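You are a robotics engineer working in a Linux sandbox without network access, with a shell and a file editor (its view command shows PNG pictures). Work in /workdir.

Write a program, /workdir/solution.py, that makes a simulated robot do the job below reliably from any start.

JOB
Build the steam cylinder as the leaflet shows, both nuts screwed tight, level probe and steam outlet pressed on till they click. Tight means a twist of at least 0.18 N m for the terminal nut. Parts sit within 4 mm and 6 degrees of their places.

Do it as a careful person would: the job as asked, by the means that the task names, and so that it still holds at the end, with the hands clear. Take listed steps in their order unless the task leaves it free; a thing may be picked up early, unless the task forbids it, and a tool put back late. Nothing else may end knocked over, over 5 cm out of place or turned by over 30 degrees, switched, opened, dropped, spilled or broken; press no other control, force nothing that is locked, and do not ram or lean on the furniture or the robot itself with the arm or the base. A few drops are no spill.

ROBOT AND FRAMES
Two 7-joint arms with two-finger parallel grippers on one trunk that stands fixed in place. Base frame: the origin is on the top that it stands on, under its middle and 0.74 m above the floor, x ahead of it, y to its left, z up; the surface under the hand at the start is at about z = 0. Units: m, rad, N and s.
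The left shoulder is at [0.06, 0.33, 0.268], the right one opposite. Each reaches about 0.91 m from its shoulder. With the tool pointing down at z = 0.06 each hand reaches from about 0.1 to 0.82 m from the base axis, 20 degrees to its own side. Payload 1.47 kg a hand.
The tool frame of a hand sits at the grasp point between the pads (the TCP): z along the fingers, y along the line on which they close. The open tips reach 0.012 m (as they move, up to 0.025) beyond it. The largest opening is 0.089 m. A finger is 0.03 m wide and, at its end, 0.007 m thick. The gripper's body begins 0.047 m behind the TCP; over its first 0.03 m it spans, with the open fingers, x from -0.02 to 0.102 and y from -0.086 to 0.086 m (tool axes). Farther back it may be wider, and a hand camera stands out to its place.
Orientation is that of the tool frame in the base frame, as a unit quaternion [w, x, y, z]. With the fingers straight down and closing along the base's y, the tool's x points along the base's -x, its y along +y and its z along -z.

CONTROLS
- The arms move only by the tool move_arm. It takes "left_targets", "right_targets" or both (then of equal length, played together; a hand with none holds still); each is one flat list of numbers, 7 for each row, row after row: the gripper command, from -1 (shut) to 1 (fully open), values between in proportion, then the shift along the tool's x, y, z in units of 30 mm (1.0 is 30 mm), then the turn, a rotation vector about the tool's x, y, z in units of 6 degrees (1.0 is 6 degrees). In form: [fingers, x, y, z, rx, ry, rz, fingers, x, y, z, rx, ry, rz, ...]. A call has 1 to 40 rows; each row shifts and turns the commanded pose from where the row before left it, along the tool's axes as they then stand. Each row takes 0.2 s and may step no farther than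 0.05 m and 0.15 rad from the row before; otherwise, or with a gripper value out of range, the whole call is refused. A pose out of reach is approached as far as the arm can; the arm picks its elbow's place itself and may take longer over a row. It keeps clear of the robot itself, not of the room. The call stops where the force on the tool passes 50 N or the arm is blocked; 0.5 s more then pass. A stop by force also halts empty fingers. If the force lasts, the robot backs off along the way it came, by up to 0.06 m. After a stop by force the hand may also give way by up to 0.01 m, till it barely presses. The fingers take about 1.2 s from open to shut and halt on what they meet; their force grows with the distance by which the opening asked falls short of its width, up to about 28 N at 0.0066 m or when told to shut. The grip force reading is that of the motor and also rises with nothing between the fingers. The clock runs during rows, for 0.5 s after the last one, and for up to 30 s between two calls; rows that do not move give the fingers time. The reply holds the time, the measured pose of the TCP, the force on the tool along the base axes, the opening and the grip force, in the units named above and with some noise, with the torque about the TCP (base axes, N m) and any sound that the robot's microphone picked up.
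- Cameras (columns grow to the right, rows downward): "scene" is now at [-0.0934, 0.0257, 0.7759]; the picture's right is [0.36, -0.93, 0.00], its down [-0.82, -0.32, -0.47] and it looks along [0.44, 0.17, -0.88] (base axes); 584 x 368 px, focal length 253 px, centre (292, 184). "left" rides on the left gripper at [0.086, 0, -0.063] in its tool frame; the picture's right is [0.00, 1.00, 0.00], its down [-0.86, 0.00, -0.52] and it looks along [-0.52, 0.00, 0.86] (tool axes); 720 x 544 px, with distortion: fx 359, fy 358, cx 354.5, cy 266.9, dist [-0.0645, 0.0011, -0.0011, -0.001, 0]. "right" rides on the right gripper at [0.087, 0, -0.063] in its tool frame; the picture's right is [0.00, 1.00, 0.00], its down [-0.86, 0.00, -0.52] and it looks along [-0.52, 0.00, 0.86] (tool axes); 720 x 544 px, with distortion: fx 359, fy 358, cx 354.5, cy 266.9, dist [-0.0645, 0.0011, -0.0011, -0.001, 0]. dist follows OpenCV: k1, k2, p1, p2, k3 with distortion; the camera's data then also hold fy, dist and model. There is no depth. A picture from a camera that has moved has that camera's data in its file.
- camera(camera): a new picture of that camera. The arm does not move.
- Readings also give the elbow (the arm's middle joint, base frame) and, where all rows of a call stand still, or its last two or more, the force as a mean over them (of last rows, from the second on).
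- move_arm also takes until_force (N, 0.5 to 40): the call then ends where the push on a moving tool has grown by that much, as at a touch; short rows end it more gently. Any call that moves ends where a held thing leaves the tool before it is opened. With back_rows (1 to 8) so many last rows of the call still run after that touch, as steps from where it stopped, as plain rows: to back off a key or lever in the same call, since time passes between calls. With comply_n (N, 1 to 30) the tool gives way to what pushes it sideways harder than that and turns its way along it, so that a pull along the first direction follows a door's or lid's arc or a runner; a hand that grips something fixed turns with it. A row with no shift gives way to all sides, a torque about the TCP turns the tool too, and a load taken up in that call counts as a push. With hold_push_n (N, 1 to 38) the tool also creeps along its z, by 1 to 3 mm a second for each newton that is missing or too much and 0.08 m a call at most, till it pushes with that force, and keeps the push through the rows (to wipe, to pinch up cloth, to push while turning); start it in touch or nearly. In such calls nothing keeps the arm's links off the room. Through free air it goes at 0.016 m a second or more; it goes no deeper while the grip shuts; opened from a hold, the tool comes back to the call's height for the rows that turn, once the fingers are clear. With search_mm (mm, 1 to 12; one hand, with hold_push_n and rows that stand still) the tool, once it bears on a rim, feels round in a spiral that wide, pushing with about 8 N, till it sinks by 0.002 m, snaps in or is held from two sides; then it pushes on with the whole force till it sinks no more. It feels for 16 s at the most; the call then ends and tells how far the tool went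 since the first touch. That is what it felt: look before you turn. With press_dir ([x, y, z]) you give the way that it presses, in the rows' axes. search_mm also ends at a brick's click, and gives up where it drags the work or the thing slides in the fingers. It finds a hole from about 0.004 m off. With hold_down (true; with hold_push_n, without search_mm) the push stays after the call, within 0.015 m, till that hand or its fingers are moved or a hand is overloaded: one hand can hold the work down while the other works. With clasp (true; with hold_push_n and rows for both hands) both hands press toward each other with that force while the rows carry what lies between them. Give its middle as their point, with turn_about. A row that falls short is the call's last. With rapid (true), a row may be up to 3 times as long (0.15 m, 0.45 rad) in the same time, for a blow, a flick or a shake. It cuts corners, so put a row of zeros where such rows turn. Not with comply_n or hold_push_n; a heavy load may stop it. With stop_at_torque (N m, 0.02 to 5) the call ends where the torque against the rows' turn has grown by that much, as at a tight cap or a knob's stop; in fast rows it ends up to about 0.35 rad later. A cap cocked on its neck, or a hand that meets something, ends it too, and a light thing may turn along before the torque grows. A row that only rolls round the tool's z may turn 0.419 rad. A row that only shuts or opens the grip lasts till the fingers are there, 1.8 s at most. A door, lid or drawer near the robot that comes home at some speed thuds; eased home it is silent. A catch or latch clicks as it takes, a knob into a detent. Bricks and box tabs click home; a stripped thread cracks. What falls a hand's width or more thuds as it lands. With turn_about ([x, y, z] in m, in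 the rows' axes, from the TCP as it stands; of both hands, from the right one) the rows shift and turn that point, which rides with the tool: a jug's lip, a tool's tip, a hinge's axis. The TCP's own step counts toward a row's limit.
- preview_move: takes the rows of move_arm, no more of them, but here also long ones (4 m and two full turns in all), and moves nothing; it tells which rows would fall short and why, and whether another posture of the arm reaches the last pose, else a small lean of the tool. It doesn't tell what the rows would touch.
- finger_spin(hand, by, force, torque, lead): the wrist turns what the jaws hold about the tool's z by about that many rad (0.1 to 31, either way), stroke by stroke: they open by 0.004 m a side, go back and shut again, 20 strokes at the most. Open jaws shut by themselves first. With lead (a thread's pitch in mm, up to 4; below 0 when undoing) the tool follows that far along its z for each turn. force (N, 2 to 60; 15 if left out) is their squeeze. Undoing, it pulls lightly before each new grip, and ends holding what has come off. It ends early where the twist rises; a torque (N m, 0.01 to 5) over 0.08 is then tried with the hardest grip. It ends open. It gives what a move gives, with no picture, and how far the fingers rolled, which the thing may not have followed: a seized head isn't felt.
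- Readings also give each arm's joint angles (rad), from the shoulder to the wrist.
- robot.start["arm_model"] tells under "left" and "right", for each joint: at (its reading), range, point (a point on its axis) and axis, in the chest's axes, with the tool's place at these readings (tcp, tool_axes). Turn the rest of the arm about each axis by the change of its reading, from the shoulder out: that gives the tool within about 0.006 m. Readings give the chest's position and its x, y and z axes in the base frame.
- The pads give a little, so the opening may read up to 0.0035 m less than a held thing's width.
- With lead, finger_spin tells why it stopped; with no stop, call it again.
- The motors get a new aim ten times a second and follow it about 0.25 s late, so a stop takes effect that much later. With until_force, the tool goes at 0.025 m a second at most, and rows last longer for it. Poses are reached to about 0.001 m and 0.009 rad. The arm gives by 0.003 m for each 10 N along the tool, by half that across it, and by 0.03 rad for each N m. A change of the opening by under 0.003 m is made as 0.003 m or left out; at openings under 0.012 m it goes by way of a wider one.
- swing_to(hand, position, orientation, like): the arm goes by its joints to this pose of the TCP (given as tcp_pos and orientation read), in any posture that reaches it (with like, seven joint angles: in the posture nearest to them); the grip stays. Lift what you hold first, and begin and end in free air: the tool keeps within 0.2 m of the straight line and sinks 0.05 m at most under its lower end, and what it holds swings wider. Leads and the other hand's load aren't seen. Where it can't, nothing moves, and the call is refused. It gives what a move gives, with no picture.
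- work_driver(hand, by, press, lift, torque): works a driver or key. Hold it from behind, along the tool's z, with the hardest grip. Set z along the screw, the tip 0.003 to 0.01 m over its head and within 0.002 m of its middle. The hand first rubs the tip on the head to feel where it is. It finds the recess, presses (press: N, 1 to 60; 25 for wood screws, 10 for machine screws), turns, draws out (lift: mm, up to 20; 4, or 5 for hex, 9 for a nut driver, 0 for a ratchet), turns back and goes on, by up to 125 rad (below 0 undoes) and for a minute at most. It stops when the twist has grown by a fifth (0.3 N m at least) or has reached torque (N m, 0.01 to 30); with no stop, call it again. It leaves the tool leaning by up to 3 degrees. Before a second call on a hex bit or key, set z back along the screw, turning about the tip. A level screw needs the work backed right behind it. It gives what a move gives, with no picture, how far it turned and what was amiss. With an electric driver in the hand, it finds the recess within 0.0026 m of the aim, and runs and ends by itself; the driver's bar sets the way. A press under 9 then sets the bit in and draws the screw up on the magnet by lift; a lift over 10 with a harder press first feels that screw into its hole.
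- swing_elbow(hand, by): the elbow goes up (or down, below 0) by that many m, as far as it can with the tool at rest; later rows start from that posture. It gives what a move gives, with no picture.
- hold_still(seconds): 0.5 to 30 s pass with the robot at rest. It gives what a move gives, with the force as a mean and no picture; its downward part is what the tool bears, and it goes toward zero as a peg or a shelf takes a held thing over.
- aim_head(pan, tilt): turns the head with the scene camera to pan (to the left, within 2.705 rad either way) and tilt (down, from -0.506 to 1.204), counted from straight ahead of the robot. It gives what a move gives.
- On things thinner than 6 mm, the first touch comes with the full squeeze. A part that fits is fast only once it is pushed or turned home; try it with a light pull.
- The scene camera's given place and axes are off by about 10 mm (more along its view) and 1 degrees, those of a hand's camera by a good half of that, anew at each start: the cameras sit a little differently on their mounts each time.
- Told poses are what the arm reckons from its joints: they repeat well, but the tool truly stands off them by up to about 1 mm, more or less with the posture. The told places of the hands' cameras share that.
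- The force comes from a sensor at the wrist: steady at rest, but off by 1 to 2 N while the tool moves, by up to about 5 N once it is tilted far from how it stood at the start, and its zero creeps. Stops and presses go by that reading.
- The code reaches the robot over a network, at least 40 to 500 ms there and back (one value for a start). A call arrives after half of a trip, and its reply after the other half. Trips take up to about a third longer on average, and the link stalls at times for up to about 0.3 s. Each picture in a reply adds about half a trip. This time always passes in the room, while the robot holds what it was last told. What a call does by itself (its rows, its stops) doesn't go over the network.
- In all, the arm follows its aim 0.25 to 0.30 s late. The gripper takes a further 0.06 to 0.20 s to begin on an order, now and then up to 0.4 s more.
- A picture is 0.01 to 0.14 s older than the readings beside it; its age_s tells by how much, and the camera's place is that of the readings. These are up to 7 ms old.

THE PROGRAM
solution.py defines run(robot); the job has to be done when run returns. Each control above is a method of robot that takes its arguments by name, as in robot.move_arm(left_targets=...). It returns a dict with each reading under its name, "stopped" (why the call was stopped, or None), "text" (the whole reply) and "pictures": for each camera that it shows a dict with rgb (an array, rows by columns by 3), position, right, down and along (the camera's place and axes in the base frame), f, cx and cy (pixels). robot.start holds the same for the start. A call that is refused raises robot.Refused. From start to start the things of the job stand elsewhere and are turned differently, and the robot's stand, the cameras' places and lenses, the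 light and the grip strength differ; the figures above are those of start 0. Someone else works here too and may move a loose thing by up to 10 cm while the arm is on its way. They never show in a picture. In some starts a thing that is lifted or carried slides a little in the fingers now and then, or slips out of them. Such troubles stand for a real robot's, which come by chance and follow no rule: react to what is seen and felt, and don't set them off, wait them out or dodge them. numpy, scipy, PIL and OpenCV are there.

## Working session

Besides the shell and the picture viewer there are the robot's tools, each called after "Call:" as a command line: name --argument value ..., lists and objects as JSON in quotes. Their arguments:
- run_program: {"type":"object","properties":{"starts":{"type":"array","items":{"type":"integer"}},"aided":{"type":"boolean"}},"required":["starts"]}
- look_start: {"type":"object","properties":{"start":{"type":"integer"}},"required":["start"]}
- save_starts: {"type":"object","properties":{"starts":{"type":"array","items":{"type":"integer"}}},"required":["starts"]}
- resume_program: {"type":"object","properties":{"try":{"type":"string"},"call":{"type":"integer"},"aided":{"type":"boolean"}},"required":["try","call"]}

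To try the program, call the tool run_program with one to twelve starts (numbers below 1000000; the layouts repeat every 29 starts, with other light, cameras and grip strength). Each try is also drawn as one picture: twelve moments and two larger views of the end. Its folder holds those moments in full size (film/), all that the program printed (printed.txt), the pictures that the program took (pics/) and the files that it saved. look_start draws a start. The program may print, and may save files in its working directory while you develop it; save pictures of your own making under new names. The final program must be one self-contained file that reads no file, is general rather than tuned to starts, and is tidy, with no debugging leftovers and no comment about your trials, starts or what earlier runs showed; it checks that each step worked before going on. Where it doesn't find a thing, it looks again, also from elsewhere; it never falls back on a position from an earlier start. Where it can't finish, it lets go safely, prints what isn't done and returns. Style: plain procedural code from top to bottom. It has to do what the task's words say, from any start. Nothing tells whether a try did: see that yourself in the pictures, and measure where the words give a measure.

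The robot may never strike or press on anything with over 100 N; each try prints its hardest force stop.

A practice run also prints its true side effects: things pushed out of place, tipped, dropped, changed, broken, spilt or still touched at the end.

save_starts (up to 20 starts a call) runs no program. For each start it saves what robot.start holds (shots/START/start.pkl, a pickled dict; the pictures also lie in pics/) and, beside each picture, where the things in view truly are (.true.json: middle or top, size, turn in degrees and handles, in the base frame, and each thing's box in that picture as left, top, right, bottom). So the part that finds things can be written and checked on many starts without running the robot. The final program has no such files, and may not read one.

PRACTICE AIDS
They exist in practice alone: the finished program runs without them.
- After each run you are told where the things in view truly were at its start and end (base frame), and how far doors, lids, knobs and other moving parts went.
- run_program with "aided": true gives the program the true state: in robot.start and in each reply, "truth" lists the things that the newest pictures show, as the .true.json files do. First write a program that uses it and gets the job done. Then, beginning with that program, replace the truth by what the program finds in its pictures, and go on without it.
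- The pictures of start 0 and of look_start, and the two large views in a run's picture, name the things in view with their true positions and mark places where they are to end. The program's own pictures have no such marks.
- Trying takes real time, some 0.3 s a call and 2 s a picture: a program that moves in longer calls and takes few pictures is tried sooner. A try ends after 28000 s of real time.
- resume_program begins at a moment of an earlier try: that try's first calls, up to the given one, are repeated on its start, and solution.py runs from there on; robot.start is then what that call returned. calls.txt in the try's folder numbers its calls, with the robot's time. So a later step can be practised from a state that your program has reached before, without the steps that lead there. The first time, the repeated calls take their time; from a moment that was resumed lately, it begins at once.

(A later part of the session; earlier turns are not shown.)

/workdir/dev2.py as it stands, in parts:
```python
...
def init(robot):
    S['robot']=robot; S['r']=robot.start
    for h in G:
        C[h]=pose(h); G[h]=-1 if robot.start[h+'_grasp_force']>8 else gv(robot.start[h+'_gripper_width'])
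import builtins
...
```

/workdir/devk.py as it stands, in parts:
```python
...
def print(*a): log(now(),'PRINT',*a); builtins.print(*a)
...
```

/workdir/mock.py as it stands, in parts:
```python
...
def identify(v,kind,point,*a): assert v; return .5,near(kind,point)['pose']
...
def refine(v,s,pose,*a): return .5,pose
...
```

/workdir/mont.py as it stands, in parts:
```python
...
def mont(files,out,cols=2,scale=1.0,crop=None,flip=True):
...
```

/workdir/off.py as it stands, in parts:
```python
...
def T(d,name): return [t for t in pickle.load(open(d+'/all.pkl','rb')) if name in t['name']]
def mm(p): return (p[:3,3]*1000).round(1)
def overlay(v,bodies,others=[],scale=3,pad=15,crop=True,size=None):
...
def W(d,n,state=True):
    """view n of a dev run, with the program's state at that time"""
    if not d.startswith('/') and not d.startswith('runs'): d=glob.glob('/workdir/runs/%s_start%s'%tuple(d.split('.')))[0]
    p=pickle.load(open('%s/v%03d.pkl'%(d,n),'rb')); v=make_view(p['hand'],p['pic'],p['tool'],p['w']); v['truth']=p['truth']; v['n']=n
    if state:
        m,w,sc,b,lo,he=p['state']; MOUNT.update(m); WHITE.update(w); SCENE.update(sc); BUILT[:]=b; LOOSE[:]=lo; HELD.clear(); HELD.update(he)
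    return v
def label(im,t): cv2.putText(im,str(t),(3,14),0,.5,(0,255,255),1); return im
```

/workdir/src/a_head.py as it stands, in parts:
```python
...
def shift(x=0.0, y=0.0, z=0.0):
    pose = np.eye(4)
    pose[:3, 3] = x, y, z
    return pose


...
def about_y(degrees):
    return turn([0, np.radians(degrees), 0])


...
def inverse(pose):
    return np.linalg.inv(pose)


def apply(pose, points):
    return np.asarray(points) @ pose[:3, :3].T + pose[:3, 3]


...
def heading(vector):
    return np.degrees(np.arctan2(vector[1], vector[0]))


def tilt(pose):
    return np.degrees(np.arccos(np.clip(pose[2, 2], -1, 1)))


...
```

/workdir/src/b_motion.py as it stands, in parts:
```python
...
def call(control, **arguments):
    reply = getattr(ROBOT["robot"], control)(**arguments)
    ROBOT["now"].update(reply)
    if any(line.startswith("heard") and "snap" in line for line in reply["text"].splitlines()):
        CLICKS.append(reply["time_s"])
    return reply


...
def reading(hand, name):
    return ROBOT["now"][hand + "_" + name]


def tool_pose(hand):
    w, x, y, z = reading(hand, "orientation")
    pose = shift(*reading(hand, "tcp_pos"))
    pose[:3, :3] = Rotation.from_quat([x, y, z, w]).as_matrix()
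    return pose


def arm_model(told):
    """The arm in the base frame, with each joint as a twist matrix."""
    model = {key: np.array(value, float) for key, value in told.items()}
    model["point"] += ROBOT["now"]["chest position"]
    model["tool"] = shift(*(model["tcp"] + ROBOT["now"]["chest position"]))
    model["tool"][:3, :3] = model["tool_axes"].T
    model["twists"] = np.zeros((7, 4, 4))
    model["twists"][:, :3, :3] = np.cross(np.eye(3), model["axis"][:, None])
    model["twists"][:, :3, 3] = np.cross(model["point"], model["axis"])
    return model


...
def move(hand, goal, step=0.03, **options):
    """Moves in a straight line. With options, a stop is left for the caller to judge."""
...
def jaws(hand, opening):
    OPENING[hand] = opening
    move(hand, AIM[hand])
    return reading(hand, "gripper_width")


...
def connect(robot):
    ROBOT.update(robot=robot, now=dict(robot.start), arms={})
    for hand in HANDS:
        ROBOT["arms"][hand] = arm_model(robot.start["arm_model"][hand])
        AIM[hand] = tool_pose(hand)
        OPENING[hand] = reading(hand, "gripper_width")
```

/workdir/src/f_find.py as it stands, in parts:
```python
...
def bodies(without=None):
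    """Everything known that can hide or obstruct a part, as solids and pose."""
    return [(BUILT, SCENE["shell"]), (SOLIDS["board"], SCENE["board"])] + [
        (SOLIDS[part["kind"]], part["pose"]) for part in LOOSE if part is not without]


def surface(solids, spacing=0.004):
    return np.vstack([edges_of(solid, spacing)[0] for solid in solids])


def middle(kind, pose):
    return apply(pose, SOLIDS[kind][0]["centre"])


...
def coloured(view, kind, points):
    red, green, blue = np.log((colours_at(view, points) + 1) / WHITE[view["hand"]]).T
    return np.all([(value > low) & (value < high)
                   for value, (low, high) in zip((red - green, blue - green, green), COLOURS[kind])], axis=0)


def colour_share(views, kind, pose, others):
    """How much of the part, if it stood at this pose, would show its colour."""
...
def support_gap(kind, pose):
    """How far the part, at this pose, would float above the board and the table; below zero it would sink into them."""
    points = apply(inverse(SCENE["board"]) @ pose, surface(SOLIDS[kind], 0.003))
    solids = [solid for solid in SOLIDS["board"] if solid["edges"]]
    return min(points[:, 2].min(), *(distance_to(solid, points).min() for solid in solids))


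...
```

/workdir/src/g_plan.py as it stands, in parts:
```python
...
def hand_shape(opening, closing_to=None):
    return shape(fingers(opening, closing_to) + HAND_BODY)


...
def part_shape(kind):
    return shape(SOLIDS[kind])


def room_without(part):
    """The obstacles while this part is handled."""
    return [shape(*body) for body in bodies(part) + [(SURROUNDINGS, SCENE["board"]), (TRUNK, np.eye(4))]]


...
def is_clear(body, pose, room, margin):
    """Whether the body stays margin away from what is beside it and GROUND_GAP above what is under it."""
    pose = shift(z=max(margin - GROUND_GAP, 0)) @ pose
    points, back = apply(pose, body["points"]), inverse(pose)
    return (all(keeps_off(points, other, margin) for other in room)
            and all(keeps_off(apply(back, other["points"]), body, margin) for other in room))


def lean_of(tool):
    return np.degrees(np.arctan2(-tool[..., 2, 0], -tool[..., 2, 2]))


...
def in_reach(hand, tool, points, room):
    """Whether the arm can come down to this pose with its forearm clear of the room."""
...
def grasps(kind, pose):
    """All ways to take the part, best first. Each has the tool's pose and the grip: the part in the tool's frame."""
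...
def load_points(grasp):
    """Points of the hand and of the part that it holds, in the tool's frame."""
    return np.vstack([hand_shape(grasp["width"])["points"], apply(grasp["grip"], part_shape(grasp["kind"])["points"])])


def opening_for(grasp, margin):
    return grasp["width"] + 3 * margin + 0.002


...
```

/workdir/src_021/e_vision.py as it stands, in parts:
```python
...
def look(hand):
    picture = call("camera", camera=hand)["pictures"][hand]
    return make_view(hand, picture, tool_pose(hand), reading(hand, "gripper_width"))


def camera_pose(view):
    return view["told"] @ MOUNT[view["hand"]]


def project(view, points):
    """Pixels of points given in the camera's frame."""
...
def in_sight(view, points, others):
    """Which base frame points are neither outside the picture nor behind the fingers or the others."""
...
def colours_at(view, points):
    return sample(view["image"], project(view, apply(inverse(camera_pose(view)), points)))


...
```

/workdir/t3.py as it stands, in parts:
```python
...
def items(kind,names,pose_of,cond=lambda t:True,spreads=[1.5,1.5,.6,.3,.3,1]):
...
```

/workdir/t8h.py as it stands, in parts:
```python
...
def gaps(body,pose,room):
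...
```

```bash
cd /workdir && grep -n -B12 -A6 "50 N" runs/023_start91/calls.log | cut -c1-260 | head -24; grep -A22 "^1111.7" runs/023_start91/log.txt | cut -c1-260 | tail -22
```

```text
434-1123.9   61 #434 move_ r  p [432.3, -129.8, 283.3] y-176 l-68 q [36, -35, 0, 159, -105, 31, 120] F [-1.0, -0.5, -0.9] w 0.04 
435-1126.7   61 #435 move_ r  p [431.6, -129.0, 112.6] y-176 l-68 q [41, -2, 2, 161, -132, 53, 163] F [-1.1, -0.5, -0.8] w 0.04 
436-1128.8   61 #436 move_ r {'until_force': 8} p [432.1, -129.4, 81.7] y-176 l-68 q [42, 6, 3, 160, -134, 58, 168] F [-1.1, -0.4, -0.8] w 0.04 
437-1128.8   61 #437 camera right
438-1133.3   61 #438 move_ r {'until_force': 4} p [430.9, -129.4, 36.8] y-176 l-68 q [42, 17, 4, 157, -136, 65, 175] F [-1.2, -0.4, -0.8] w 0.04 
439-1135.1   61 #439 move_ r  p [430.7, -129.6, 36.8] y-176 l-68 q [42, 17, 4, 157, -136, 65, 175] F [-1.3, -0.6, -0.4] w 0.0259 
440-1138.3   61 #440 move_ r {'until_force': 15} p [430.3, -130.2, 81.0] y-176 l-68 q [41, 6, 4, 160, -134, 58, 169] F [-1.2, -0.5, -1.4] w 0.0259 
441-1140.7   61 #441 move_ r  p [429.4, -129.6, 285.3] y-176 l-68 q [35, -36, 1, 159, -103, 30, 119] F [-1.6, -0.9, -1.4] w 0.0259 
442-1144.2   61 #442 swing r  p [233.0, 11.2, 287.8] y-260 l22 q [53, -31, 2, 142, 20, 56, 125] F [-1.1, -0.1, -0.8] w 0.0259 
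443-1147.4   61 #443 move_ r  p [233.4, 10.7, 72.1] y-260 l22 q [64, -5, 0, 156, 53, 16, 94] F [-1.0, 0.2, -0.7] w 0.0259 
444-1147.4   61 #444 camera right
445-1150.1   61 #445 move_ r {'until_force': 8} p [232.5, 10.4, 57.1] y-261 l22 q [65, -1, 0, 156, 61, 14, 88] F [-1.1, 0.0, -0.7] w 0.0259 
446:1153.0   62 #446 move_ r {'until_force': 3} p [231.8, 11.2, 41.2] y-261 l22 q [65, 3, 1, 154, 69, 13, 80] F [-1.0, -0.1, -0.9] w 0.0259 stops so far: 1, the hardest at 50 N | stopped in row 9 (right hand): the force on the tool passed its limit at 50 N (th
447:1154.4   62 #447 move_ r  p [231.8, 11.3, 41.2] y-261 l22 q [65, 3, 1, 154, 69, 13, 80] F [-1.2, 0.0, -0.5] w 0.0326 stops so far: 1, the hardest at 50 N
448:1157.5   62 #448 move_ r {'until_force': 15} p [232.2, 11.0, 86.3] y-261 l22 q [62, -8, 1, 157, 47, 18, 100] F [-1.1, 0.0, -0.5] w 0.0326 stops so far: 1, the hardest at 50 N
449:1159.9   62 #449 move_ r  p [232.1, 10.0, 288.3] y-261 l22 q [51, -32, 4, 142, 21, 56, 125] F [-0.9, -0.1, -0.7] w 0.0326 stops so far: 1, the hardest at 50 N
450:1163.1   62 #450 swing r  p [230.2, 31.0, 284.9] y-135 l0 q [64, -15, 1, 123, 0, 72, 19] F [-1.2, -0.3, -0.3] w 0.0326 stops so far: 1, the hardest at 50 N
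451:1165.1   62 #451 move_ r  p [230.2, 31.1, 284.8] y-135 l0 q [64, -15, 1, 123, 0, 72, 19] F [-1.3, -0.2, -0.4] w 0.0883 stops so far: 1, the hardest at 50 N
452:1167.7   62 #452 move_ r  p [230.4, 31.6, 144.2] y-135 l0 q [62, -6, 2, 139, 0, 48, 19] F [-1.1, -0.1, -0.3] w 0.0883 stops so far: 1, the hardest at 50 N
453-1167.7   62 #453 camera right
454:1170.8   62 #454 move_ r  p [229.2, 31.1, 284.9] y-135 l-0 q [61, -15, 3, 123, 1, 72, 19] F [-1.1, -0.1, -0.6] w 0.0883 stops so far: 1, the hardest at 50 N
455:1173.7   62 #455 swing r  p [229.4, 31.5, 284.4] y-45 l-0 q [65, -15, -1, 123, 0, 72, -70] F [-1.1, -0.1, -0.5] w 0.0883 stops so far: 1, the hardest at 50 N
456:1176.4   62 #456 move_ r  p [229.8, 30.9, 144.1] y-45 l-0 q [64, -7, 1, 139, 0, 47, -70] F [-1.2, 0.0, -0.4] w 0.0883 stops so far: 1, the hardest at 50 N
457-1176.4   62 #457 camera right
1128.8   61 #437   follow v82 0.33 d [-1.6, -0.1, 0.0] nut [444.7, -128.6, 19.0] t180.0 h180 ERR [-1.3, 0.4, 0.0] true t180 y-29
1135.1   61 #439   lay down at [231.5, 22.3, 24.8] t90
1147.4   61 #444   grip v83 0.38 d [0.2, -0.7, 0.5] [-0.5, 0.0, -1.1] w 0.0259 nut [230.8, 29.2, 57.3] t89.9 h101 ERR [0.8, 1.2, 0.3] true t90 y-171 PRIOR  [0.3, 0.2, 1.1] 
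    1153.0   62 #446 move_ r {'until_force': 3} p [231.8, 11.2, 41.2] y-261 l22 q [65, 3, 1, 154, 69, 13, 80] F [-1.0, -0.1, -0.9] w 0.0259 stops so far: 1, the hardest at 50 N | stopped in row 9 (right hand): the force on the tool passed its limit at 50 N (th
1176.4   62 #457   identify v84,85 0.45 nut [233.8, 30.6, 25.1] t90.0 h99 ERR [-0.2, 0.6, 0.1] true t90 y-171
1176.4   63 #457   grasp right y-261 l-68 [231.1, 47.8, 39.6] w 0.0256 open 0.0396 pad [-8.0, 0.0, 19.8]
1180.2   63 #458   NOSWING right [231.1, 47.8, 283.3] y-261 l-68
1180.2   63 #458   NOSWING right [231.1, 47.8, 253.3] y-261 l-68
1180.2   63 #458   NOSWING right [231.1, 47.8, 228.3] y-261 l-68
1180.2   63 #458   UNREACHABLE
1180.2   69 #458   grasp right y-81 l0 [233.5, 32.6, 44.6] w 0.0256 open 0.0396 pad [0.0, 0.0, 19.8]
1194.5   69 #462   follow v86 0.50 d [-0.1, -0.4, 0.0] nut [233.7, 30.3, 24.8] t90.0 h99 ERR [-0.3, 0.3, -0.2] true t90 y-171
1200.5   69 #464   lay down at [438.7, -135.0, 24.8] t90
1210.8   69 #468   DROP nut 10.3 s after pick at [233.3, 32.3, 44.6] now [444.8, -128.5, 74.4] move_arm False
1210.8   69 #468 PRINT Trying again: the right hand was stopped: stopped in row 9 (right hand): the held thing left the tool; the commanded pose is now the measured one
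1210.8   69 #468 STEP 9 nut
1225.8   69 #476   review v87,88 [353.3, 230.0, -0.1] 0.7  [[0.355, 0.23, 0.081]]
1225.8   69 #476   seated v87,88 0.07 None
1269.3   75 #493   identify v93,94 0.42 nut [450.3, -116.1, 18.7] t180.0 h180 ERR [0.3, 0.9, -0.3] true t180 y173
1269.3   75 #493 stock 3 of 3 o[193, -53] t101 p[278, -96] t90 n[450, -116] t180
1286.6   75 #501   identify v95,96 0.44 nut [450.0, -116.1, 18.9] t180.0 h180 ERR [-0.0, 0.9, -0.1] true t180 y173
1286.6   84 #501   grasp left y36 l-68 [461.5, -107.7, 37.6] w 0.0256 open 0.0396 pad [-11.0, 0.0, 19.8]
```

```bash
cd /workdir && grep "#446 " runs/023_start91/calls.log | cut -c1-700; cat > t20.py <<'E'
from off import *
ims=[]
for d,n,k,p in [('023.98',55,'washer',(0.321,-0.1386,0.0213)),('023.98',56,'washer',(0.321,-0.1386,0.0213)),('023.98',115,'washer',(0.321,-0.0785,0.0213)),('023.98',116,'washer',(0.321,-0.0785,0.0213))]:
    v=W(d,n); pose=shift(*p); im=overlay(v,[(SOLIDS[k],pose)],size=300,pad=25); ims.append(label(im,n))
    print(n,v['hand'],WHITE[v['hand']], [np.log((c+1)/WHITE[v['hand']]).round(2) for c in colours_at(v,apply(pose,[[.008,0,.0047],[0,.008,.0047],[-.008,0,.0047],[0,-.008,.0047]]))], colour_share([v],k,pose,[]), refine([v],SOLIDS[k],pose,(1,1,.1,.1,.1,.1),[])[0])
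for d,n in [('023.88',128),('023.88',129),('023.88',130),('023.88',131),('023.88',106),('023.88',107),('023.88',69),('023.88',70)]:
    v=W(d,n); t=min([t for t in v['truth'] if 'nut' in t['name']],key=lambda t:np.linalg.norm(np.array(t['centre'])-v['tool'][:3,3])); pose=shift(*t['centre'])@shift(.001,-.0013,0)@about_y(t['tilt'])@shift(z=-.007)
    P=project(v,apply(inverse(camera_pose(v)),np.array(t['centre']))).astype(int); r=int(9/np.linalg.norm(camera_pose(v)[:3,3]-t['centre']))
    im=v['lens']['rgb'][max(P[1]-r,0):P[1]+r,P[0]-r:P[0]+r,::-1]; ims.append(label(cv2.resize(im,(300,300),interpolation=cv2.INTER_CUBIC),n))
cv2.imwrite('o.png',mont(ims,4))
E
cat mont.py; python3 t20.py
```

```text
1153.0   62 #446 move_ r {'until_force': 3} p [231.8, 11.2, 41.2] y-261 l22 q [65, 3, 1, 154, 69, 13, 80] F [-1.0, -0.1, -0.9] w 0.0259 stops so far: 1, the hardest at 50 N | stopped in row 9 (right hand): the force on the tool passed its limit at 50 N (the readings are from after the stop); the commanded pose is now the measured one
import cv2, pickle, numpy as np, sys
def mont(files,out,cols=2,scale=1.0,crop=None,flip=True):
    ims=[]
    for f in files:
        if isinstance(f,str):
            im=pickle.load(open(f,'rb'))['pic']['rgb'][:,:,::-1] if f.endswith('pkl') else cv2.imread(f)
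        else: im=f
        if crop: im=im[crop[1]:crop[3],crop[0]:crop[2]]
        if flip: im=im[::-1,::-1]
        im=cv2.resize(np.ascontiguousarray(im),None,fx=scale,fy=scale,interpolation=cv2.INTER_CUBIC if scale>1 else cv2.INTER_AREA)
        if isinstance(f,str): cv2.putText(im,f.split('/')[-1][:-4],(5,18),0,0.55,(0,255,255),1)
        ims.append(im)
    H=max(i.shape[0] for i in ims); W=max(i.shape[1] for i in ims)
    ims=[cv2.copyMakeBorder(i,0,H-i.shape[0],0,W-i.shape[1],cv2.BORDER_CONSTANT) for i in ims]
    while len(ims)%cols: ims.append(np.zeros_like(ims[0]))
    cv2.imwrite(out,np.vstack([np.hstack(ims[i:i+cols]) for i in range(0,len(ims),cols)]))
if __name__=='__main__':
    d,out,cols,scale=sys.argv[1:5]
    mont([d+'/'+n+('' if '.' in n else '.pkl') for n in sys.argv[5:]],out,int(cols),float(scale))
55 right [189.39 182.59 160.61] [array([-0.95, -0.96, -0.91], dtype=float32), array([-0.9 , -0.92, -0.87], dtype=float32), array([-0.86, -0.87, -0.82], dtype=float32), array([-0.87, -0.89, -0.84], dtype=float32)] 0.015873015873015872 0.5239001492328319
56 right [189.39 182.59 160.61] [array([-0.95, -0.96, -0.91], dtype=float32), array([-0.96, -0.96, -0.9 ], dtype=float32), array([-0.94, -0.94, -0.89], dtype=float32), array([-0.94, -0.94, -0.89], dtype=float32)] 0.031746031746031744 0.55561279399709
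115 right [189.39 182.59 160.61] [array([-1.13, -1.13, -1.09], dtype=float32), array([-1.12, -1.12, -1.08], dtype=float32), array([-1.07, -1.08, -1.04], dtype=float32), array([-1.09, -1.1 , -1.06], dtype=float32)] 0.9841269841269841 0.534226660697386
116 right [189.39 182.59 160.61] [array([-0.94, -0.94, -0.88], dtype=float32), array([-0.95, -0.95, -0.9 ], dtype=float32), array([-0.89, -0.89, -0.84], dtype=float32), array([-0.91, -0.91, -0.85], dtype=float32)] 0.031746031746031744 0.565922646384107Traceback (most recent call last):
  File "/workdir/t20.py", line 10, in <module>
    cv2.imwrite('o.png',mont(ims,4))
                        ~~~~^^^^^^^
  File "/workdir/mont.py", line 16, in mont
    cv2.imwrite(out,np.vstack([np.hstack(ims[i:i+cols]) for i in range(0,len(ims),cols)]))
    ~~~~~~~~~~~^^^^^^^^^^^^^^^^^^^^^^^^^^^^^^^^^^^^^^^^^^^^^^^^^^^^^^^^^^^^^^^^^^^^^^^^^^^
cv2.error: OpenCV(4.12.0) :-1: error: (-5:Bad argument) in function 'imwrite'
> Overload resolution failed:
>  - Expected 'filename' to be a str or path-like object
>  - Expected 'filename' to be a str or path-like object
```

```bash
cd /workdir && sed -i "s/cv2.imwrite('o.png',mont(ims,4))/mont(ims,'o.png',4,flip=False)/" t20.py && python3 t20.py >/dev/null
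```

```text
(no output)
```

View /workdir/o.png

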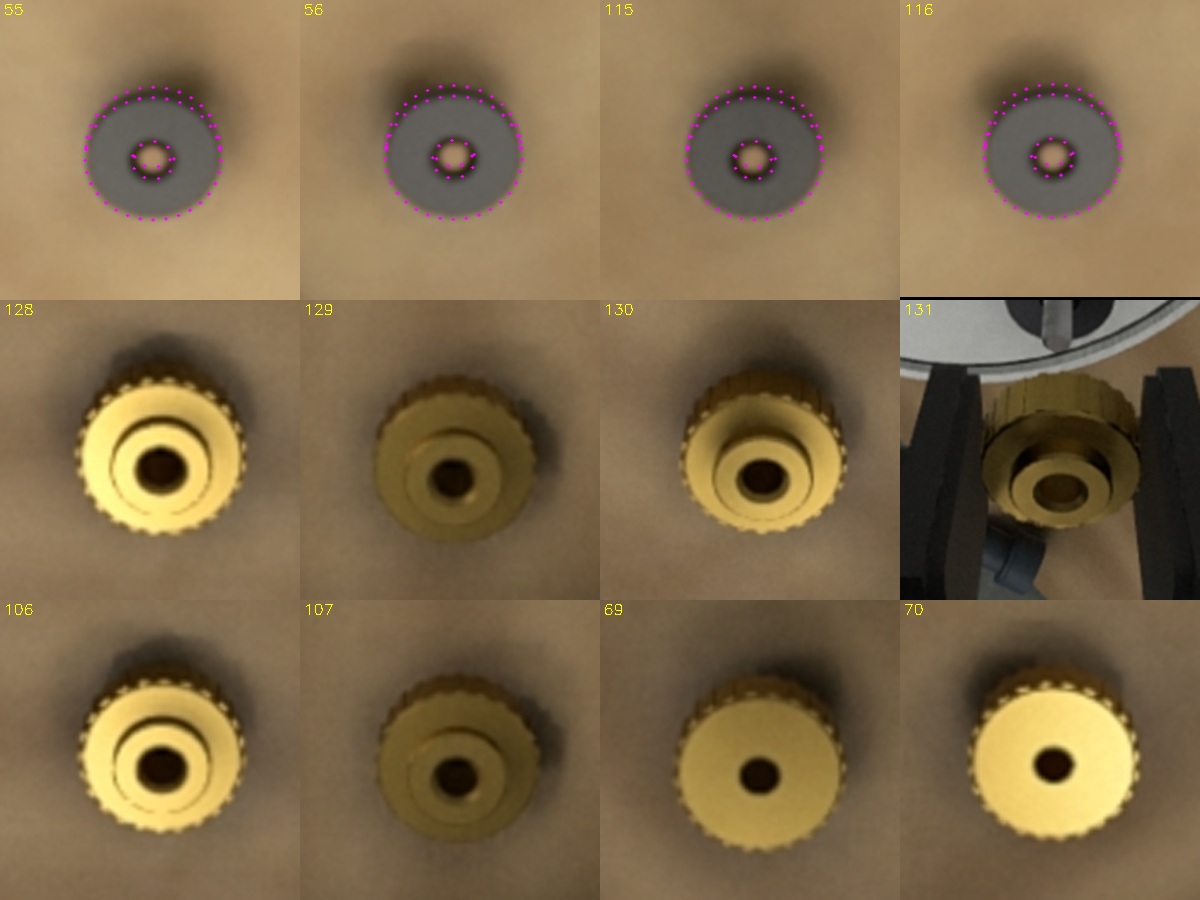

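```bash
cd /workdir && cat > reg.py <<'E'
# regression set of close identifications from dev runs
from off import *
import re
def cases(kinds=None,pat='runs/02[2-9]_start*'):
    for d in sorted(glob.glob(pat)):
        if not os.path.exists(d+'/log.txt'): continue
        for l in open(d+'/log.txt'):
            m=re.search(r'identify v([\d,]+) ([\d.]+) (\w+) \[([^\]]*)\] t(\S+) h(\S+) ERR \[([^\]]*)\] true t(\d+)',l)
            if m and (not kinds or m.group(3) in kinds):
                e=np.array(eval(m.group(7)))
                if np.linalg.norm(e)<15 and os.path.exists('%s/v%03d.pkl'%(d,int(m.group(1).split(',')[0]))):
                    yield d,[int(x) for x in m.group(1).split(',')],m.group(3),np.array(eval(m.group(4)))/1000,float(m.group(5)),int(m.group(8)),float(m.group(2))
def load(c):
    views=[W(c[0],n) for n in c[1]]
    part=min([p for p in LOOSE if p['kind']==c[2]],key=lambda p:np.linalg.norm(middle(c[2],p['pose'])-c[3]),default=None)
    if part is not None and np.linalg.norm(middle(c[2],part['pose'])-c[3])>.03: part=None
    return views,part
E
cat > t21.py <<'E'
from reg import *
import collections
st=collections.defaultdict(list); gaps=collections.defaultdict(list); R=[]
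for c in cases():
    views,part=load(c); k=c[2]
    s,pose=identify(views,k,c[3],.014,part)
    R.append((c,s,pose))
    if abs(tilt(pose)-c[5])>8: print('WRONG',c,s); continue
    gaps[k,round(c[5]/10)*10].append(support_gap(k,pose)*1000)
    if k in COLOURS:
        core=dict(SOLIDS[k][0]); core["size"] = np.maximum(core["size"] - 0.003, 0.001)
        if core["round"] and core["hole"]: core["hole"] += 0.003
        P=apply(pose,surface([core]))
        for v in views:
            Q=P[in_sight(v,P,bodies(part))]
            if len(Q)<5: continue
            r,g,b=np.log((colours_at(v,Q)+1)/WHITE[v['hand']]).T
            st[k].append([np.median(r-g),np.median(b-g),np.median(g),coloured(v,k,Q).mean()])
pickle.dump(R,open('reg.pkl','wb'))
for k,a in st.items():
    a=np.array(a); print(k,len(a),COLOURS[k]); print(np.percentile(a,[0,3,50,97,100],axis=0).T.round(2))
for k,a in sorted(gaps.items()): print(k,len(a),np.percentile(a,[0,10,50,90,100]).round(1))
E
time python3 t21.py
```

```text
WRONG ('runs/022_start62', [89, 90], 'nut', array([0.16, 0.01, 0.  ]), 0.0, 180, 0.47) 0.471577544835667
WRONG ('runs/023_start88', [104, 105], 'nut', array([ 0.43, -0.24,  0.02]), 0.0, 180, 0.38) 0.38380484779105883
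WRONG ('runs/023_start88', [126, 127], 'nut', array([ 0.43, -0.24,  0.02]), 0.0, 180, 0.39) 0.3842801741193176
WRONG ('runs/023_start88', [128, 129], 'nut', array([ 0.43, -0.24,  0.02]), 0.0, 180, 0.41) 0.40723932773847255
strainer 82 ((-2.0, -0.3), (-2.0, -0.15), (-3.0, 0.3))
[[-0.62 -0.61 -0.48 -0.4  -0.37]
 [-0.46 -0.45 -0.42 -0.37 -0.36]
 [-1.46 -1.35 -1.1  -0.56 -0.53]
 [ 0.81  0.83  0.95  0.99  1.  ]]
nut 138 ((0.05, 0.42), (-1.5, -0.5), (-2.0, 0.6))
[[-0.04 -0.    0.21  0.25  0.31]
 [-0.93 -0.84 -0.72 -0.28 -0.24]
 [-1.26 -1.15 -0.57  0.31  0.36]
 [ 0.    0.    0.95  1.    1.  ]]
bar 86 ((0.38, 0.72), (-2.0, -0.38), (-1.3, 0.1))
[[ 0.42  0.46  0.54  0.58  0.59]
 [-0.86 -0.83 -0.67 -0.47 -0.42]
 [-0.8  -0.73 -0.53 -0.35 -0.34]
 [ 0.65  0.77  0.99  1.    1.  ]]
gasket 40 ((0.55, 2.0), (-0.45, 0.1), (-2.2, -0.3))
[[ 0.71  0.72  0.79  0.88  0.88]
 [-0.2  -0.2  -0.15 -0.11 -0.11]
 [-1.29 -1.22 -0.97 -0.82 -0.77]
 [ 0.85  0.87  1.    1.    1.  ]]
lid 56 ((-0.07, 0.07), (-0.07, 0.07), (-0.36, 0.6))
[[-0.01 -0.    0.    0.    0.01]
 [-0.02 -0.01  0.    0.01  0.02]
 [-0.24 -0.22  0.04  0.16  0.16]
 [ 0.9   0.95  1.    1.    1.  ]]
washer 86 ((-0.1, 0.12), (-0.08, 0.2), (-2.8, -1.05))
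[[-0.03 -0.02 -0.    0.01  0.01]
 [ 0.04  0.04  0.06  0.08  0.08]
 [-1.59 -1.56 -1.18 -0.89 -0.84]
 [ 0.    0.    1.    1.    1.  ]]
probe 62 ((0.05, 0.42), (-5.0, -0.75), (-1.6, 0.5))
[[ 0.17  0.18  0.19  0.21  0.22]
 [-1.46 -1.42 -1.27 -1.07 -0.88]
 [-0.57 -0.41 -0.19 -0.06  0.01]
 [ 0.7   0.8   0.96  1.    1.  ]]
outlet 34 ((-0.4, -0.04), (0.06, 0.4), (-3.0, -0.4))
[[-0.18 -0.16 -0.11 -0.07 -0.07]
 [ 0.06  0.08  0.11  0.14  0.14]
 [-1.96 -1.67 -1.37 -1.12 -1.11]
 [ 0.48  0.55  0.79  1.    1.  ]]
('bar', 0) 43 [0.4 0.6 0.8 1.3 1.5]
('electrode', 0) 44 [-9.5 -9.5 -9.3 -9.  -7.9]
('gasket', 0) 18 [-1.  -0.5 -0.1  0.1  0.6]
('gasket', 10) 2 [0.2 0.2 0.4 0.5 0.6]
('lid', 0) 28 [0.5 0.7 0.9 1.1 1.2]
('nut', 0) 34 [-0.3 -0.2  0.2  0.6  1. ]
('nut', 60) 10 [-0.5  0.2  2.   2.3  2.3]
('nut', 70) 1 [0.1 0.1 0.1 0.1 0.1]
('nut', 90) 11 [-0.   0.   0.3  0.7  1.1]
('nut', 180) 13 [-0.2 -0.2 -0.1  0.2  0.4]
('outlet', 80) 1 [-0.3 -0.3 -0.3 -0.3 -0.3]
('outlet', 100) 16 [-0.5 -0.4 -0.2  0.1  0.4]
('probe', 90) 30 [-1.3 -0.1  0.5  0.9  1.1]
('probe', 100) 1 [-0.3 -0.3 -0.3 -0.3 -0.3]
('strainer', 0) 34 [-0.9 -0.5 -0.1  0.2  0.3]
('strainer', 90) 7 [-0.3 -0.2 -0.1  0.3  0.4]
('washer', 0) 43 [-0.   0.2  0.6  0.9  1.1]
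real	2m52.232s
user	2m50.616s
sys	0m1.365s
```

```bash
cd /workdir && cat solution.py; grep -n " 107[0-9]\.\| 108[0-2]\." runs/023_start88/calls.txt | cut -c1-200; head -3 runs/023_start88/calls.txt | cut -c1-200; cat ed.py; cat mock.py | head -80
```

```text
import glob
SAVE=True
for f in sorted(glob.glob('/workdir/src/*.py'))+['/workdir/devk.py']: exec(compile(open(f).read(),f,'exec'))
648:648 1070.0 s preview_move
649:649 1072.3 s move_arm
650:650 1072.5 s preview_move
651:651 1072.6 s camera
652:652 1075.8 s move_arm
653:653 1077.3 s move_arm
654:654 1077.5 s preview_move
655:655 1079.4 s move_arm
656:656 1081.5 s move_arm
657:657 1082.4 s move_arm
1 3.0 s swing_to
2 5.1 s swing_to
3 6.0 s move_arm
def sub(p,*pairs):
    p='/workdir/src/'+p if not p.startswith('/') else p
    s=open(p).read()
    for a,b in pairs:
        assert s.count(a)==1,(p,a,s.count(a))
        s=s.replace(a,b)
    open(p,'w').write(s)
def redef(p,name,new):
    """replaces a top level function"""
    import re
    p='/workdir/src/'+p; s=open(p).read()
    i=s.index('def %s('%name); m=re.search(r'\n\n\n(?=\S)',s[i:]); j=i+m.start() if m else len(s)
    s=s[:i]+new.strip('\n')+s[j:] if new.strip() else s[:i].rstrip('\n')+s[j:]
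    open(p,'w').write(s.rstrip('\n')+'\n')
# kinematic mock: control flow and planning only; vision is replaced by the truth
import sys,os,glob,pickle,time
for f in sorted(glob.glob('/workdir/src/*.py')): exec(compile(open(f).read(),f,'exec'))
sys.path.insert(0,'/workdir'); from tab import load
LAY=int(sys.argv[1]); st=pickle.load(open('/workdir/shots/0/start.pkl','rb')); th=load(LAY)
HH={'strainer':108,'electrode':160,'bar':10,'gasket':5,'lid':24,'washer':5,'nut':14,'probe':56,'outlet':46}
src=open('/workdir/t8h.py').read(); exec(src[src.index('NAMES='):src.index('def setup')])
WORLD=[{'kind':k,'pose':true_pose(k,t)} for k,n in NAMES.items() for t in th.get(n,[])]
SH=shift(*th['cylinder shell'][0]['centre'][:2])
class Robot:
    Refused=type('Refused',(Exception,),{})
    start=st
    def __init__(s): s.p={}; s.w={h:FULL_OPENING for h in HANDS}; s.t=0; s.held={}; s.n=0
    def reply(s,**k):
        r=dict(stopped=None,text='',time_s=s.t,pictures={}); s.n+=1
        for h in HANDS:
            p=s.p.setdefault(h,tool_pose(h)); x,y,z,w=Rotation.from_matrix(p[:3,:3]).as_quat()
            r.update({h+'_tcp_pos':p[:3,3].copy(),h+'_orientation':[w,x,y,z],h+'_gripper_width':s.w[h],h+'_wrist_force':[0,0,0],h+'_joint angles':[0]*7})
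            if h in s.held: s.held[h][0]['pose']=p@s.held[h][1]
        r.update(k); return r
    def preview_move(s,**k): return {'text':'every row is in reach'}
    def swing_to(s,hand,position,orientation,like):
        w,x,y,z=orientation; p=shift(*position); p[:3,:3]=Rotation.from_quat([x,y,z,w]).as_matrix(); s.p[hand]=p; s.t+=2.5; return s.reply()
    def hold_still(s,seconds): s.t+=seconds; return s.reply()
    def camera(s,camera): return s.reply(pictures={camera:st['pictures'][camera]})
    def finger_spin(s,hand,**k): s.t+=150; return s.reply(stopped='torque',**{'fingers rolled':15})
    def move_arm(s,**k):
        h='left' if 'left_targets' in k else 'right'; rows=np.reshape(k[h+'_targets'],(-1,7)); p=s.p.setdefault(h,tool_pose(h))
        for r in rows:
            assert np.linalg.norm(r[1:4])*.03<=.05 and np.linalg.norm(r[4:])*np.radians(6)<=.15,r
            p=p@shift(*(r[1:4]*.03))@turn(r[4:]*np.radians(6)); s.t+=max(.2,np.linalg.norm(r[1:4])*.03/.025*('until_force' in k))
        s.p[h]=p; s.t+=.8; w=(rows[-1,0]+1)/2*FULL_OPENING
        if w>0: s.held.pop(h,None); s.w[h]=w
        elif h not in s.held:
            s.w[h]=0
            if LAST and is_near(LAST[0]['tool'],p,.004,3):
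                g=LAST.pop(); part=near(g['kind'],middle(g['kind'],g['tool']@g['grip'])); s.held[h]=(part,inverse(p)@part['pose']); s.w[h]=g['width']
        return s.reply(text='heard: snap' if 'stop_at_torque' in k else '')
LAST=[]
def near(kind,point): return min((p for p in WORLD if p['kind']==kind),key=lambda p:np.linalg.norm(middle(kind,p['pose'])-point))
def make_view(hand,picture,tool,opening): return dict(lens=None,hand=hand,tool=tool,opening=opening)
def find_shell(v): return .6,SH
def calibrate(h,a,b): SCENE.update(shell=SH,board=SH); return .6
def leads(v,kind,n): return [(.5,p['pose']) for p in WORLD if p['kind']==kind and np.linalg.norm((p['pose']-SH)[:2,3])>.08]
def identify(v,kind,point,*a): assert v; return .5,near(kind,point)['pose']
def follow(v,s,pose,*a): assert v; return .5,pose
def refine(v,s,pose,*a): return .5,pose
def by_colour(v,k,f,o): return f
def measure_grip(v,g): return g['grip']
cd0=come_down_on
def come_down_on(part,g):
    print('   %4.0f %3.0fs %s %s y%.0f l%.0f w%.0f'%(ROBOT['robot'].t,time.process_time(),part['kind'],g['hand'],heading(g['tool'][:3,1])-90,lean_of(g['tool']),g.get('width',0)*1000)); LAST[:]=[g] if 'grip' in g else []; return cd0(part,g)
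SAVE=False; os.makedirs('/tmp/mk%d'%LAY,exist_ok=True); os.chdir('/tmp/mk%d'%LAY); open('log.txt','w'); open('calls.log','w')
if len(sys.argv)>2:
    mg0=measure_grip
    def measure_grip(v,g): BEST.append(0); return mg0(v,g)
    exec(open('/workdir/devk.py').read())
r=Robot(); run(r); print('layout',LAY,'robot time %.0f'%r.t,'calls',r.n,'cpu %.0f'%time.process_time())
```

```bash
cd /workdir && cp solution.py loader.py && cat > solution.py <<'E'
exec(open('/workdir/loader.py').read())
def run(robot):
    connect(robot) if 'arm_model' in robot.start else None
    if 'arm_model' not in robot.start:
        st=pickle.load(open('/workdir/shots/0/start.pkl','rb')); robot.start['arm_model']=st['arm_model']; connect(robot)
    h='right'; OPENING[h]=0.0396
    def rep(t): print(t,r1(tool_pose(h)[:3,3]),reading(h,'gripper_width'),reading(h,'grasp_force'),reading(h,'wrist_force'),[ (x['centre'],x['tilt']) for x in TRUTH.get('last',[]) if 'nut' in x['name']])
    g=shift(.4613,-.2213,.0389)@shift(*-tool_pose(h)[:3,3])@tool_pose(h)
    look(h); move(h,g,0.004,until_force=4); look(h); rep('down'); jaws(h,0); look(h); rep('shut')
    try:
        move(h,shift(z=.03)@g,0.005,until_force=15); look(h); rep('up30')
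        for k in range(3): call('hold_still',seconds=1.5); look(h); rep('still')
        for z in (.05,.07,.1,.13): move(h,shift(z=z)@g,0.005); look(h); rep('slow')
        for k in range(3):
            move(h,shift(z=.04)@g,0.03); look(h); rep('fast down')
            move(h,shift(z=.24)@g,0.03); look(h); rep('fast up')
    except Trouble as t: look(h); rep(str(t))
E
```

```text
(no output)
```

Call:
resume_program --try "023_start88" --call 651 --aided true

```text
start 88: the program crashed; ended at 1099 s after 24 calls; force stops 0; side effects: none; picture: runs/024_start88/film.png
truly, at the start (base frame, m): tall strainer middle [0.459, 0.012, 0.066], turned 2.0 degrees; electrode middle [0.43, -0.032, 0.092], turned -90.0 degrees; electrode middle [0.43, -0.097, 0.092], turned -90.0 degrees; spacer bar middle [0.225, 0.13, 0.027], turned -90.0 degrees; rim gasket middle [0.27, 0.32, 0.025], turned -90.0 degrees; cylinder lid middle [0.44, 0.32, 0.024], turned -90.0 degrees; sealing washer middle [0.32, -0.03, 0.024], turned -90.0 degrees; sealing washer middle [0.32, -0.09, 0.024], turned -90.0 degrees; terminal nut middle [0.286, -0.208, 0.019], turned -99.0 degrees; terminal nut middle [0.174, 0.098, 0.013], turned 75.0 degrees; level probe middle [0.291, -0.264, 0.02], turned 64.0 degrees; steam outlet middle [0.195, -0.13, 0.027], turned -143.0 degrees; cylinder shell middle [0.355, 0.13, 0.081], turned -90.0 degrees; cylinder kit board middle [0.355, 0.13, 0.024], turned -90.0 degrees; cylinder leaflet middle [0.637, 0.345, 0.133], turned -90.0 degrees; red lead middle [0.381, 0.601, 0.003]
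truly, at the end (base frame, m): tall strainer middle [0.355, 0.13, 0.078], turned 16.0 degrees; electrode middle [0.355, 0.18, 0.104], turned -90.0 degrees; electrode middle [0.355, 0.08, 0.104], turned -91.0 degrees; spacer bar middle [0.355, 0.13, 0.117], turned 90.0 degrees; rim gasket middle [0.356, 0.13, 0.14], turned -98.0 degrees; cylinder lid middle [0.355, 0.131, 0.154], turned -89.0 degrees; sealing washer middle [0.355, 0.081, 0.165], turned -77.0 degrees; terminal nut middle [0.355, 0.18, 0.174], turned -111.0 degrees; terminal nut middle [0.452, -0.218, 0.019], turned -151.0 degrees; level probe middle [0.291, -0.264, 0.02], turned 64.0 degrees; steam outlet middle [0.195, -0.13, 0.027], turned -143.0 degrees; blue work t-shirt middle [0.358, -0.408, 0.048], its own corners (two of the hem, then the upper outer ends) [[0.349, -0.315, 0.009], [0.377, -0.418, 0.006], [0.228, -0.327, 0.016], [0.417, -0.339, 0.005]], the middle of its top edge [0.326, -0.517, 0.009], 12% lying open; red plug middle [0.224, 0.588, 0.007], turned -90.0 degrees; white laundry tote middle [0.335, -0.416, 0.038], turned -180.0 degrees; red plug middle [0.224, 0.612, 0.007], turned -90.0 degrees; red lead middle [0.381, 0.601, 0.003]
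down [461.7, -221.3, 38.5] 0.04 0.1 [-3.9, 2.3, -0.6] [([0.355, 0.18, 0.174], 0), ([0.447, -0.232, 0.025], 90)]
shut [461.7, -221.3, 38.4] 0.0253 27.7 [-3.8, 2.3, -0.7] [([0.355, 0.18, 0.174], 0), ([0.448, -0.234, 0.025], 90)]
up30 [461.8, -221.4, 68.7] 0.0253 27.9 [-3.9, 2.0, -1.4] [([0.355, 0.18, 0.174], 0), ([0.449, -0.234, 0.055], 90)]
still [461.8, -221.4, 68.4] 0.0253 28.2 [-3.9, 2.1, -1.5] [([0.355, 0.18, 0.174], 0), ([0.449, -0.234, 0.054], 90)]
still [461.8, -221.4, 68.4] 0.0253 28.0 [-3.9, 2.2, -1.4] [([0.355, 0.18, 0.174], 0), ([0.449, -0.234, 0.054], 90)]
still [461.8, -221.4, 68.4] 0.0253 27.8 [-3.8, 2.1, -1.5] [([0.355, 0.18, 0.174], 0), ([0.449, -0.234, 0.054], 90)]
slow [461.6, -220.7, 88.7] 0.0253 27.4 [-3.9, 2.0, -1.1] [([0.355, 0.18, 0.174], 0), ([0.448, -0.233, 0.075], 90)]
slow [462.1, -220.6, 108.1] 0.0253 27.9 [-4.0, 2.1, -1.4] [([0.355, 0.18, 0.174], 0), ([0.449, -0.233, 0.094], 90)]
slow [462.0, -221.1, 139.2] 0.0253 27.9 [-4.0, 2.3, -1.0] [([0.355, 0.18, 0.174], 0), ([0.449, -0.233, 0.125], 90)]
slow [462.4, -220.6, 168.7] 0.0253 28.4 [-3.8, 2.3, -1.0] [([0.355, 0.18, 0.174], 0), ([0.449, -0.233, 0.155], 90)]
fast down [462.5, -220.0, 78.3] 0.0253 28.1 [-4.1, 2.3, -0.8] [([0.355, 0.18, 0.174], 0), ([0.45, -0.232, 0.063], 92)]
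Traceback (most recent call last):
  File "solution.py", line 16, in run
    move(h,shift(z=.24)@g,0.03); look(h); rep('fast up')
    ~~~~^^^^^^^^^^^^^^^^^^^^^^^
  File "/workdir/src/b_motion.py", line 100, in move
    reply = call("move_arm", **{hand + "_targets": rows_between(hand, start, goal, step)}, **options)
  File "/workdir/devk.py", line 19, in g
    if after: after(r,*a,**k)
              ~~~~~^^^^^^^^^^
  File "/workdir/devk.py", line 32, in a_call
    if 'left the tool' in t: log(now(),'  DROP',PICKT[1]['kind'],'%.1f s after pick at'%(r['time_s']-PICKT[0]),r1(PICKT[1]['tool'][:3,3]),'now',r1(r[h+'_tcp_pos']),control,'thud' in t); return
                                                ~~~~~~~~^^^^^^^^
TypeError: 'NoneType' object is not subscriptable
```

```bash
cd /workdir && cat runs/024_start88/calls.log | cut -c1-250 | tail -8; cat > t22.py <<'E'
from off import *
ims=[]
for n in (2,3,4,11,12):
    p=pickle.load(open('runs/024_start88/v%03d.pkl'%n,'rb')); im=p['pic']['rgb'][190:400,250:460,::-1]; ims.append(label((255*(cv2.resize(im,(400,400),interpolation=cv2.INTER_CUBIC)/255)**.6).astype(np.uint8),n))
mont(ims,'o.png',3,flip=False)
E
python3 t22.py
```

```text
1090.8    2 #17 camera right
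1092.9    2 #18 move_ r  p [462.0, -221.1, 139.2] y44 l-68 q [26, 51, 1, 70, -20, 124, 163] F [-4.0, 2.3, -1.0] w 0.0253 
1092.9    2 #19 camera right
1095.1    2 #20 move_ r  p [462.4, -220.6, 168.7] y44 l-68 q [27, 49, 0, 69, -20, 127, 161] F [-3.8, 2.3, -1.0] w 0.0253 
1095.1    2 #21 camera right
1096.6    2 #22 move_ r  p [462.5, -220.0, 78.3] y44 l-68 q [26, 58, 1, 69, -19, 119, 165] F [-4.1, 2.3, -0.8] w 0.0253 
1096.6    2 #23 camera right
1098.7    2 #24 move_ r  p [461.6, -221.1, 264.1] y44 l-68 q [27, 44, 1, 62, -23, 138, 156] F [-4.1, 2.1, 0.1] w 0.0 heard: thud | stopped in row 7 (right hand): the held thing left the tool; the commanded pose is now the measured one
```

View /workdir/o.png

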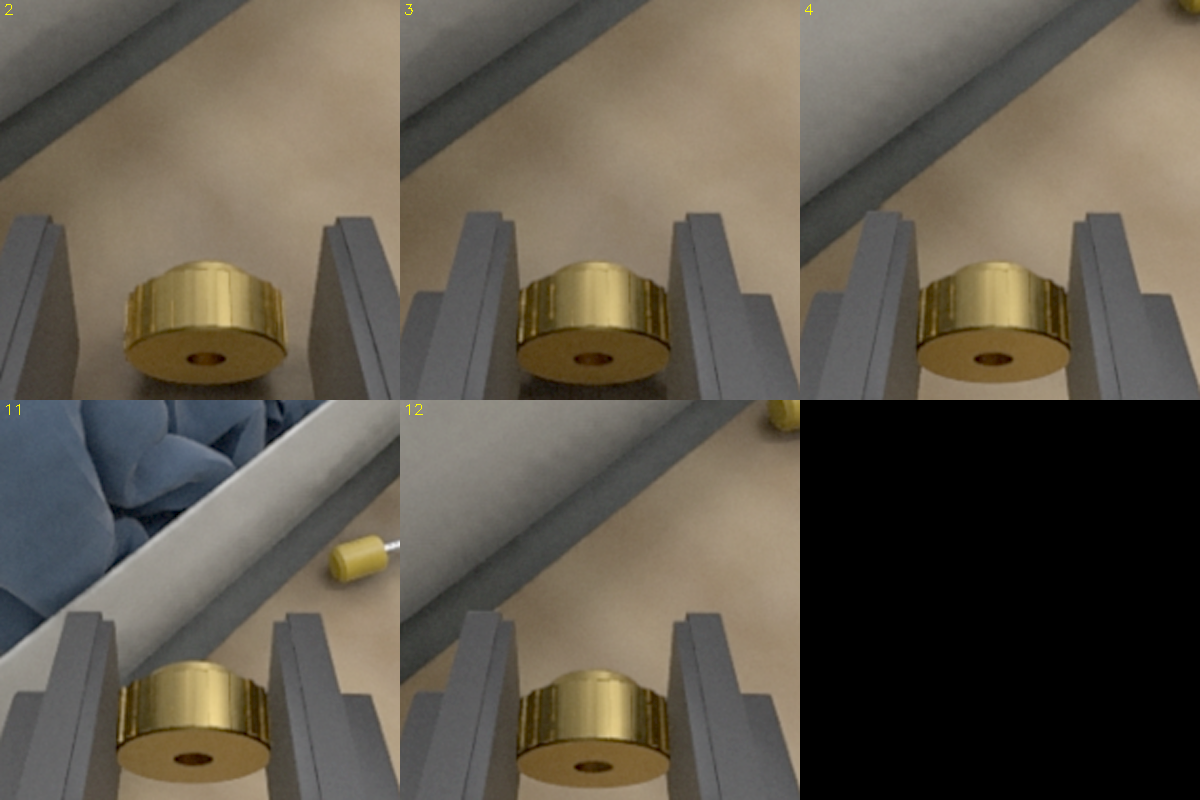

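```bash
cd /workdir && cp loader.py solution.py && awk '/STEP 10/{f=1} f' runs/023_start90/log.txt | cut -c1-300 | head -12; cat > t23.py <<'E'
from off import *
import re
st=pickle.load(open('shots/0/start.pkl','rb'))
class R: start=st
connect(R)
n=int(re.findall(r'identify v\d+,(\d+) \S+ probe',open('runs/023_start90/log.txt').read())[-1])
v=W('023.90',n); v2=W('023.90',n-1); print(n,[ (t['name'],t['centre'],t['tilt'],t['yaw']) for t in v['truth'] if 'probe' in t['name'] or 'outlet' in t['name']])
part=[p for p in LOOSE if p['kind']=='probe'][0]; print(mm(part['pose']),tilt(part['pose']),heading(part['pose'][:3,2]),mm(SCENE['board']))
ims=[overlay(x,[(SOLIDS['probe'],part['pose'])],size=500,pad=90) for x in (v,v2)]; mont(ims,'o.png',2,flip=False)
room=room_without(part)
for g in grasps('probe',part['pose']):
    for margin in (TIGHT,):
        a=is_clear(hand_shape(opening_for(g, margin), g["width"]), g["tool"], room, margin); b=is_clear(hand_shape(g["width"] + 0.002), inverse(g["grip"]), [part_shape(g["kind"])], 0.0002)
        if a: print(g['hand'],g['width'],'y%.0f l%.0f'%(heading(g['tool'][:3,1])-90,lean_of(g['tool'])),mm(g['pad']),a,b,in_reach(g["hand"], g["tool"], load_points(g), room))
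E
python3 t23.py | head -40
```

```text
1095.4   47 #452 STEP 10 probe
1108.4   48 #459   identify v85,86 0.46 probe [170.0, -126.2, 8.1] t90.0 h110 ERR [-1.0, -0.2, 0.1] true t90 y-161
1108.4   66 #459 PRINT Trying again: no way was found to grip the probe
1108.4   66 #459 STEP 10 probe
1134.5   66 #464   review v87,88 [353.3, 179.9, 0.5] 0.1  [[0.354, 0.18, 0.081]]
1134.5   66 #464   seated v87,88 0.07 None
1173.4   70 #482   identify v93,94 0.45 probe [169.9, -126.2, 8.5] t90.0 h110 ERR [-1.1, -0.2, 0.5] true t90 y-161
1173.4   70 #482 stock 2 of 2 o[211, 70] t101 p[164, -110] t90
1189.0   71 #490   identify v95,96 0.45 probe [169.8, -126.5, 8.2] t90.0 h110 ERR [-1.2, -0.5, 0.2] true t90 y-161
1189.0   89 #490 PRINT Trying again: no way was found to grip the probe
1189.0   89 #490 STEP 10 probe
1215.8   90 #495   review v97,98 [353.3, 179.8, 0.4] -0.0  [[0.354, 0.18, 0.081]]
126 [('level probe', [0.171, -0.126, 0.008], 90, -161.0), ('steam outlet', [0.206, 0.072, 0.027], 101, -106.0)]
[ 179.2 -152.6    8. ] 90.00695908667191 109.55123338769839 [352.5 181.1   0. ]
left 0.016 y-250 l0 [ 8.   0.  23.6] True True False
left 0.016 y-250 l0 [ 8.   0.  24.3] True True False
left 0.016 y-70 l-0 [-8.   0.  23.6] True True False
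right 0.016 y-70 l-0 [-8.   0.  23.6] True True False
left 0.016 y-70 l-0 [-8.   0.  24.3] True True False
right 0.016 y-70 l-0 [-8.   0.  24.3] True True False
right 0.016 y-250 l0 [ 8.   0.  23.6] True True False
right 0.016 y-250 l0 [ 8.   0.  24.3] True True False
```

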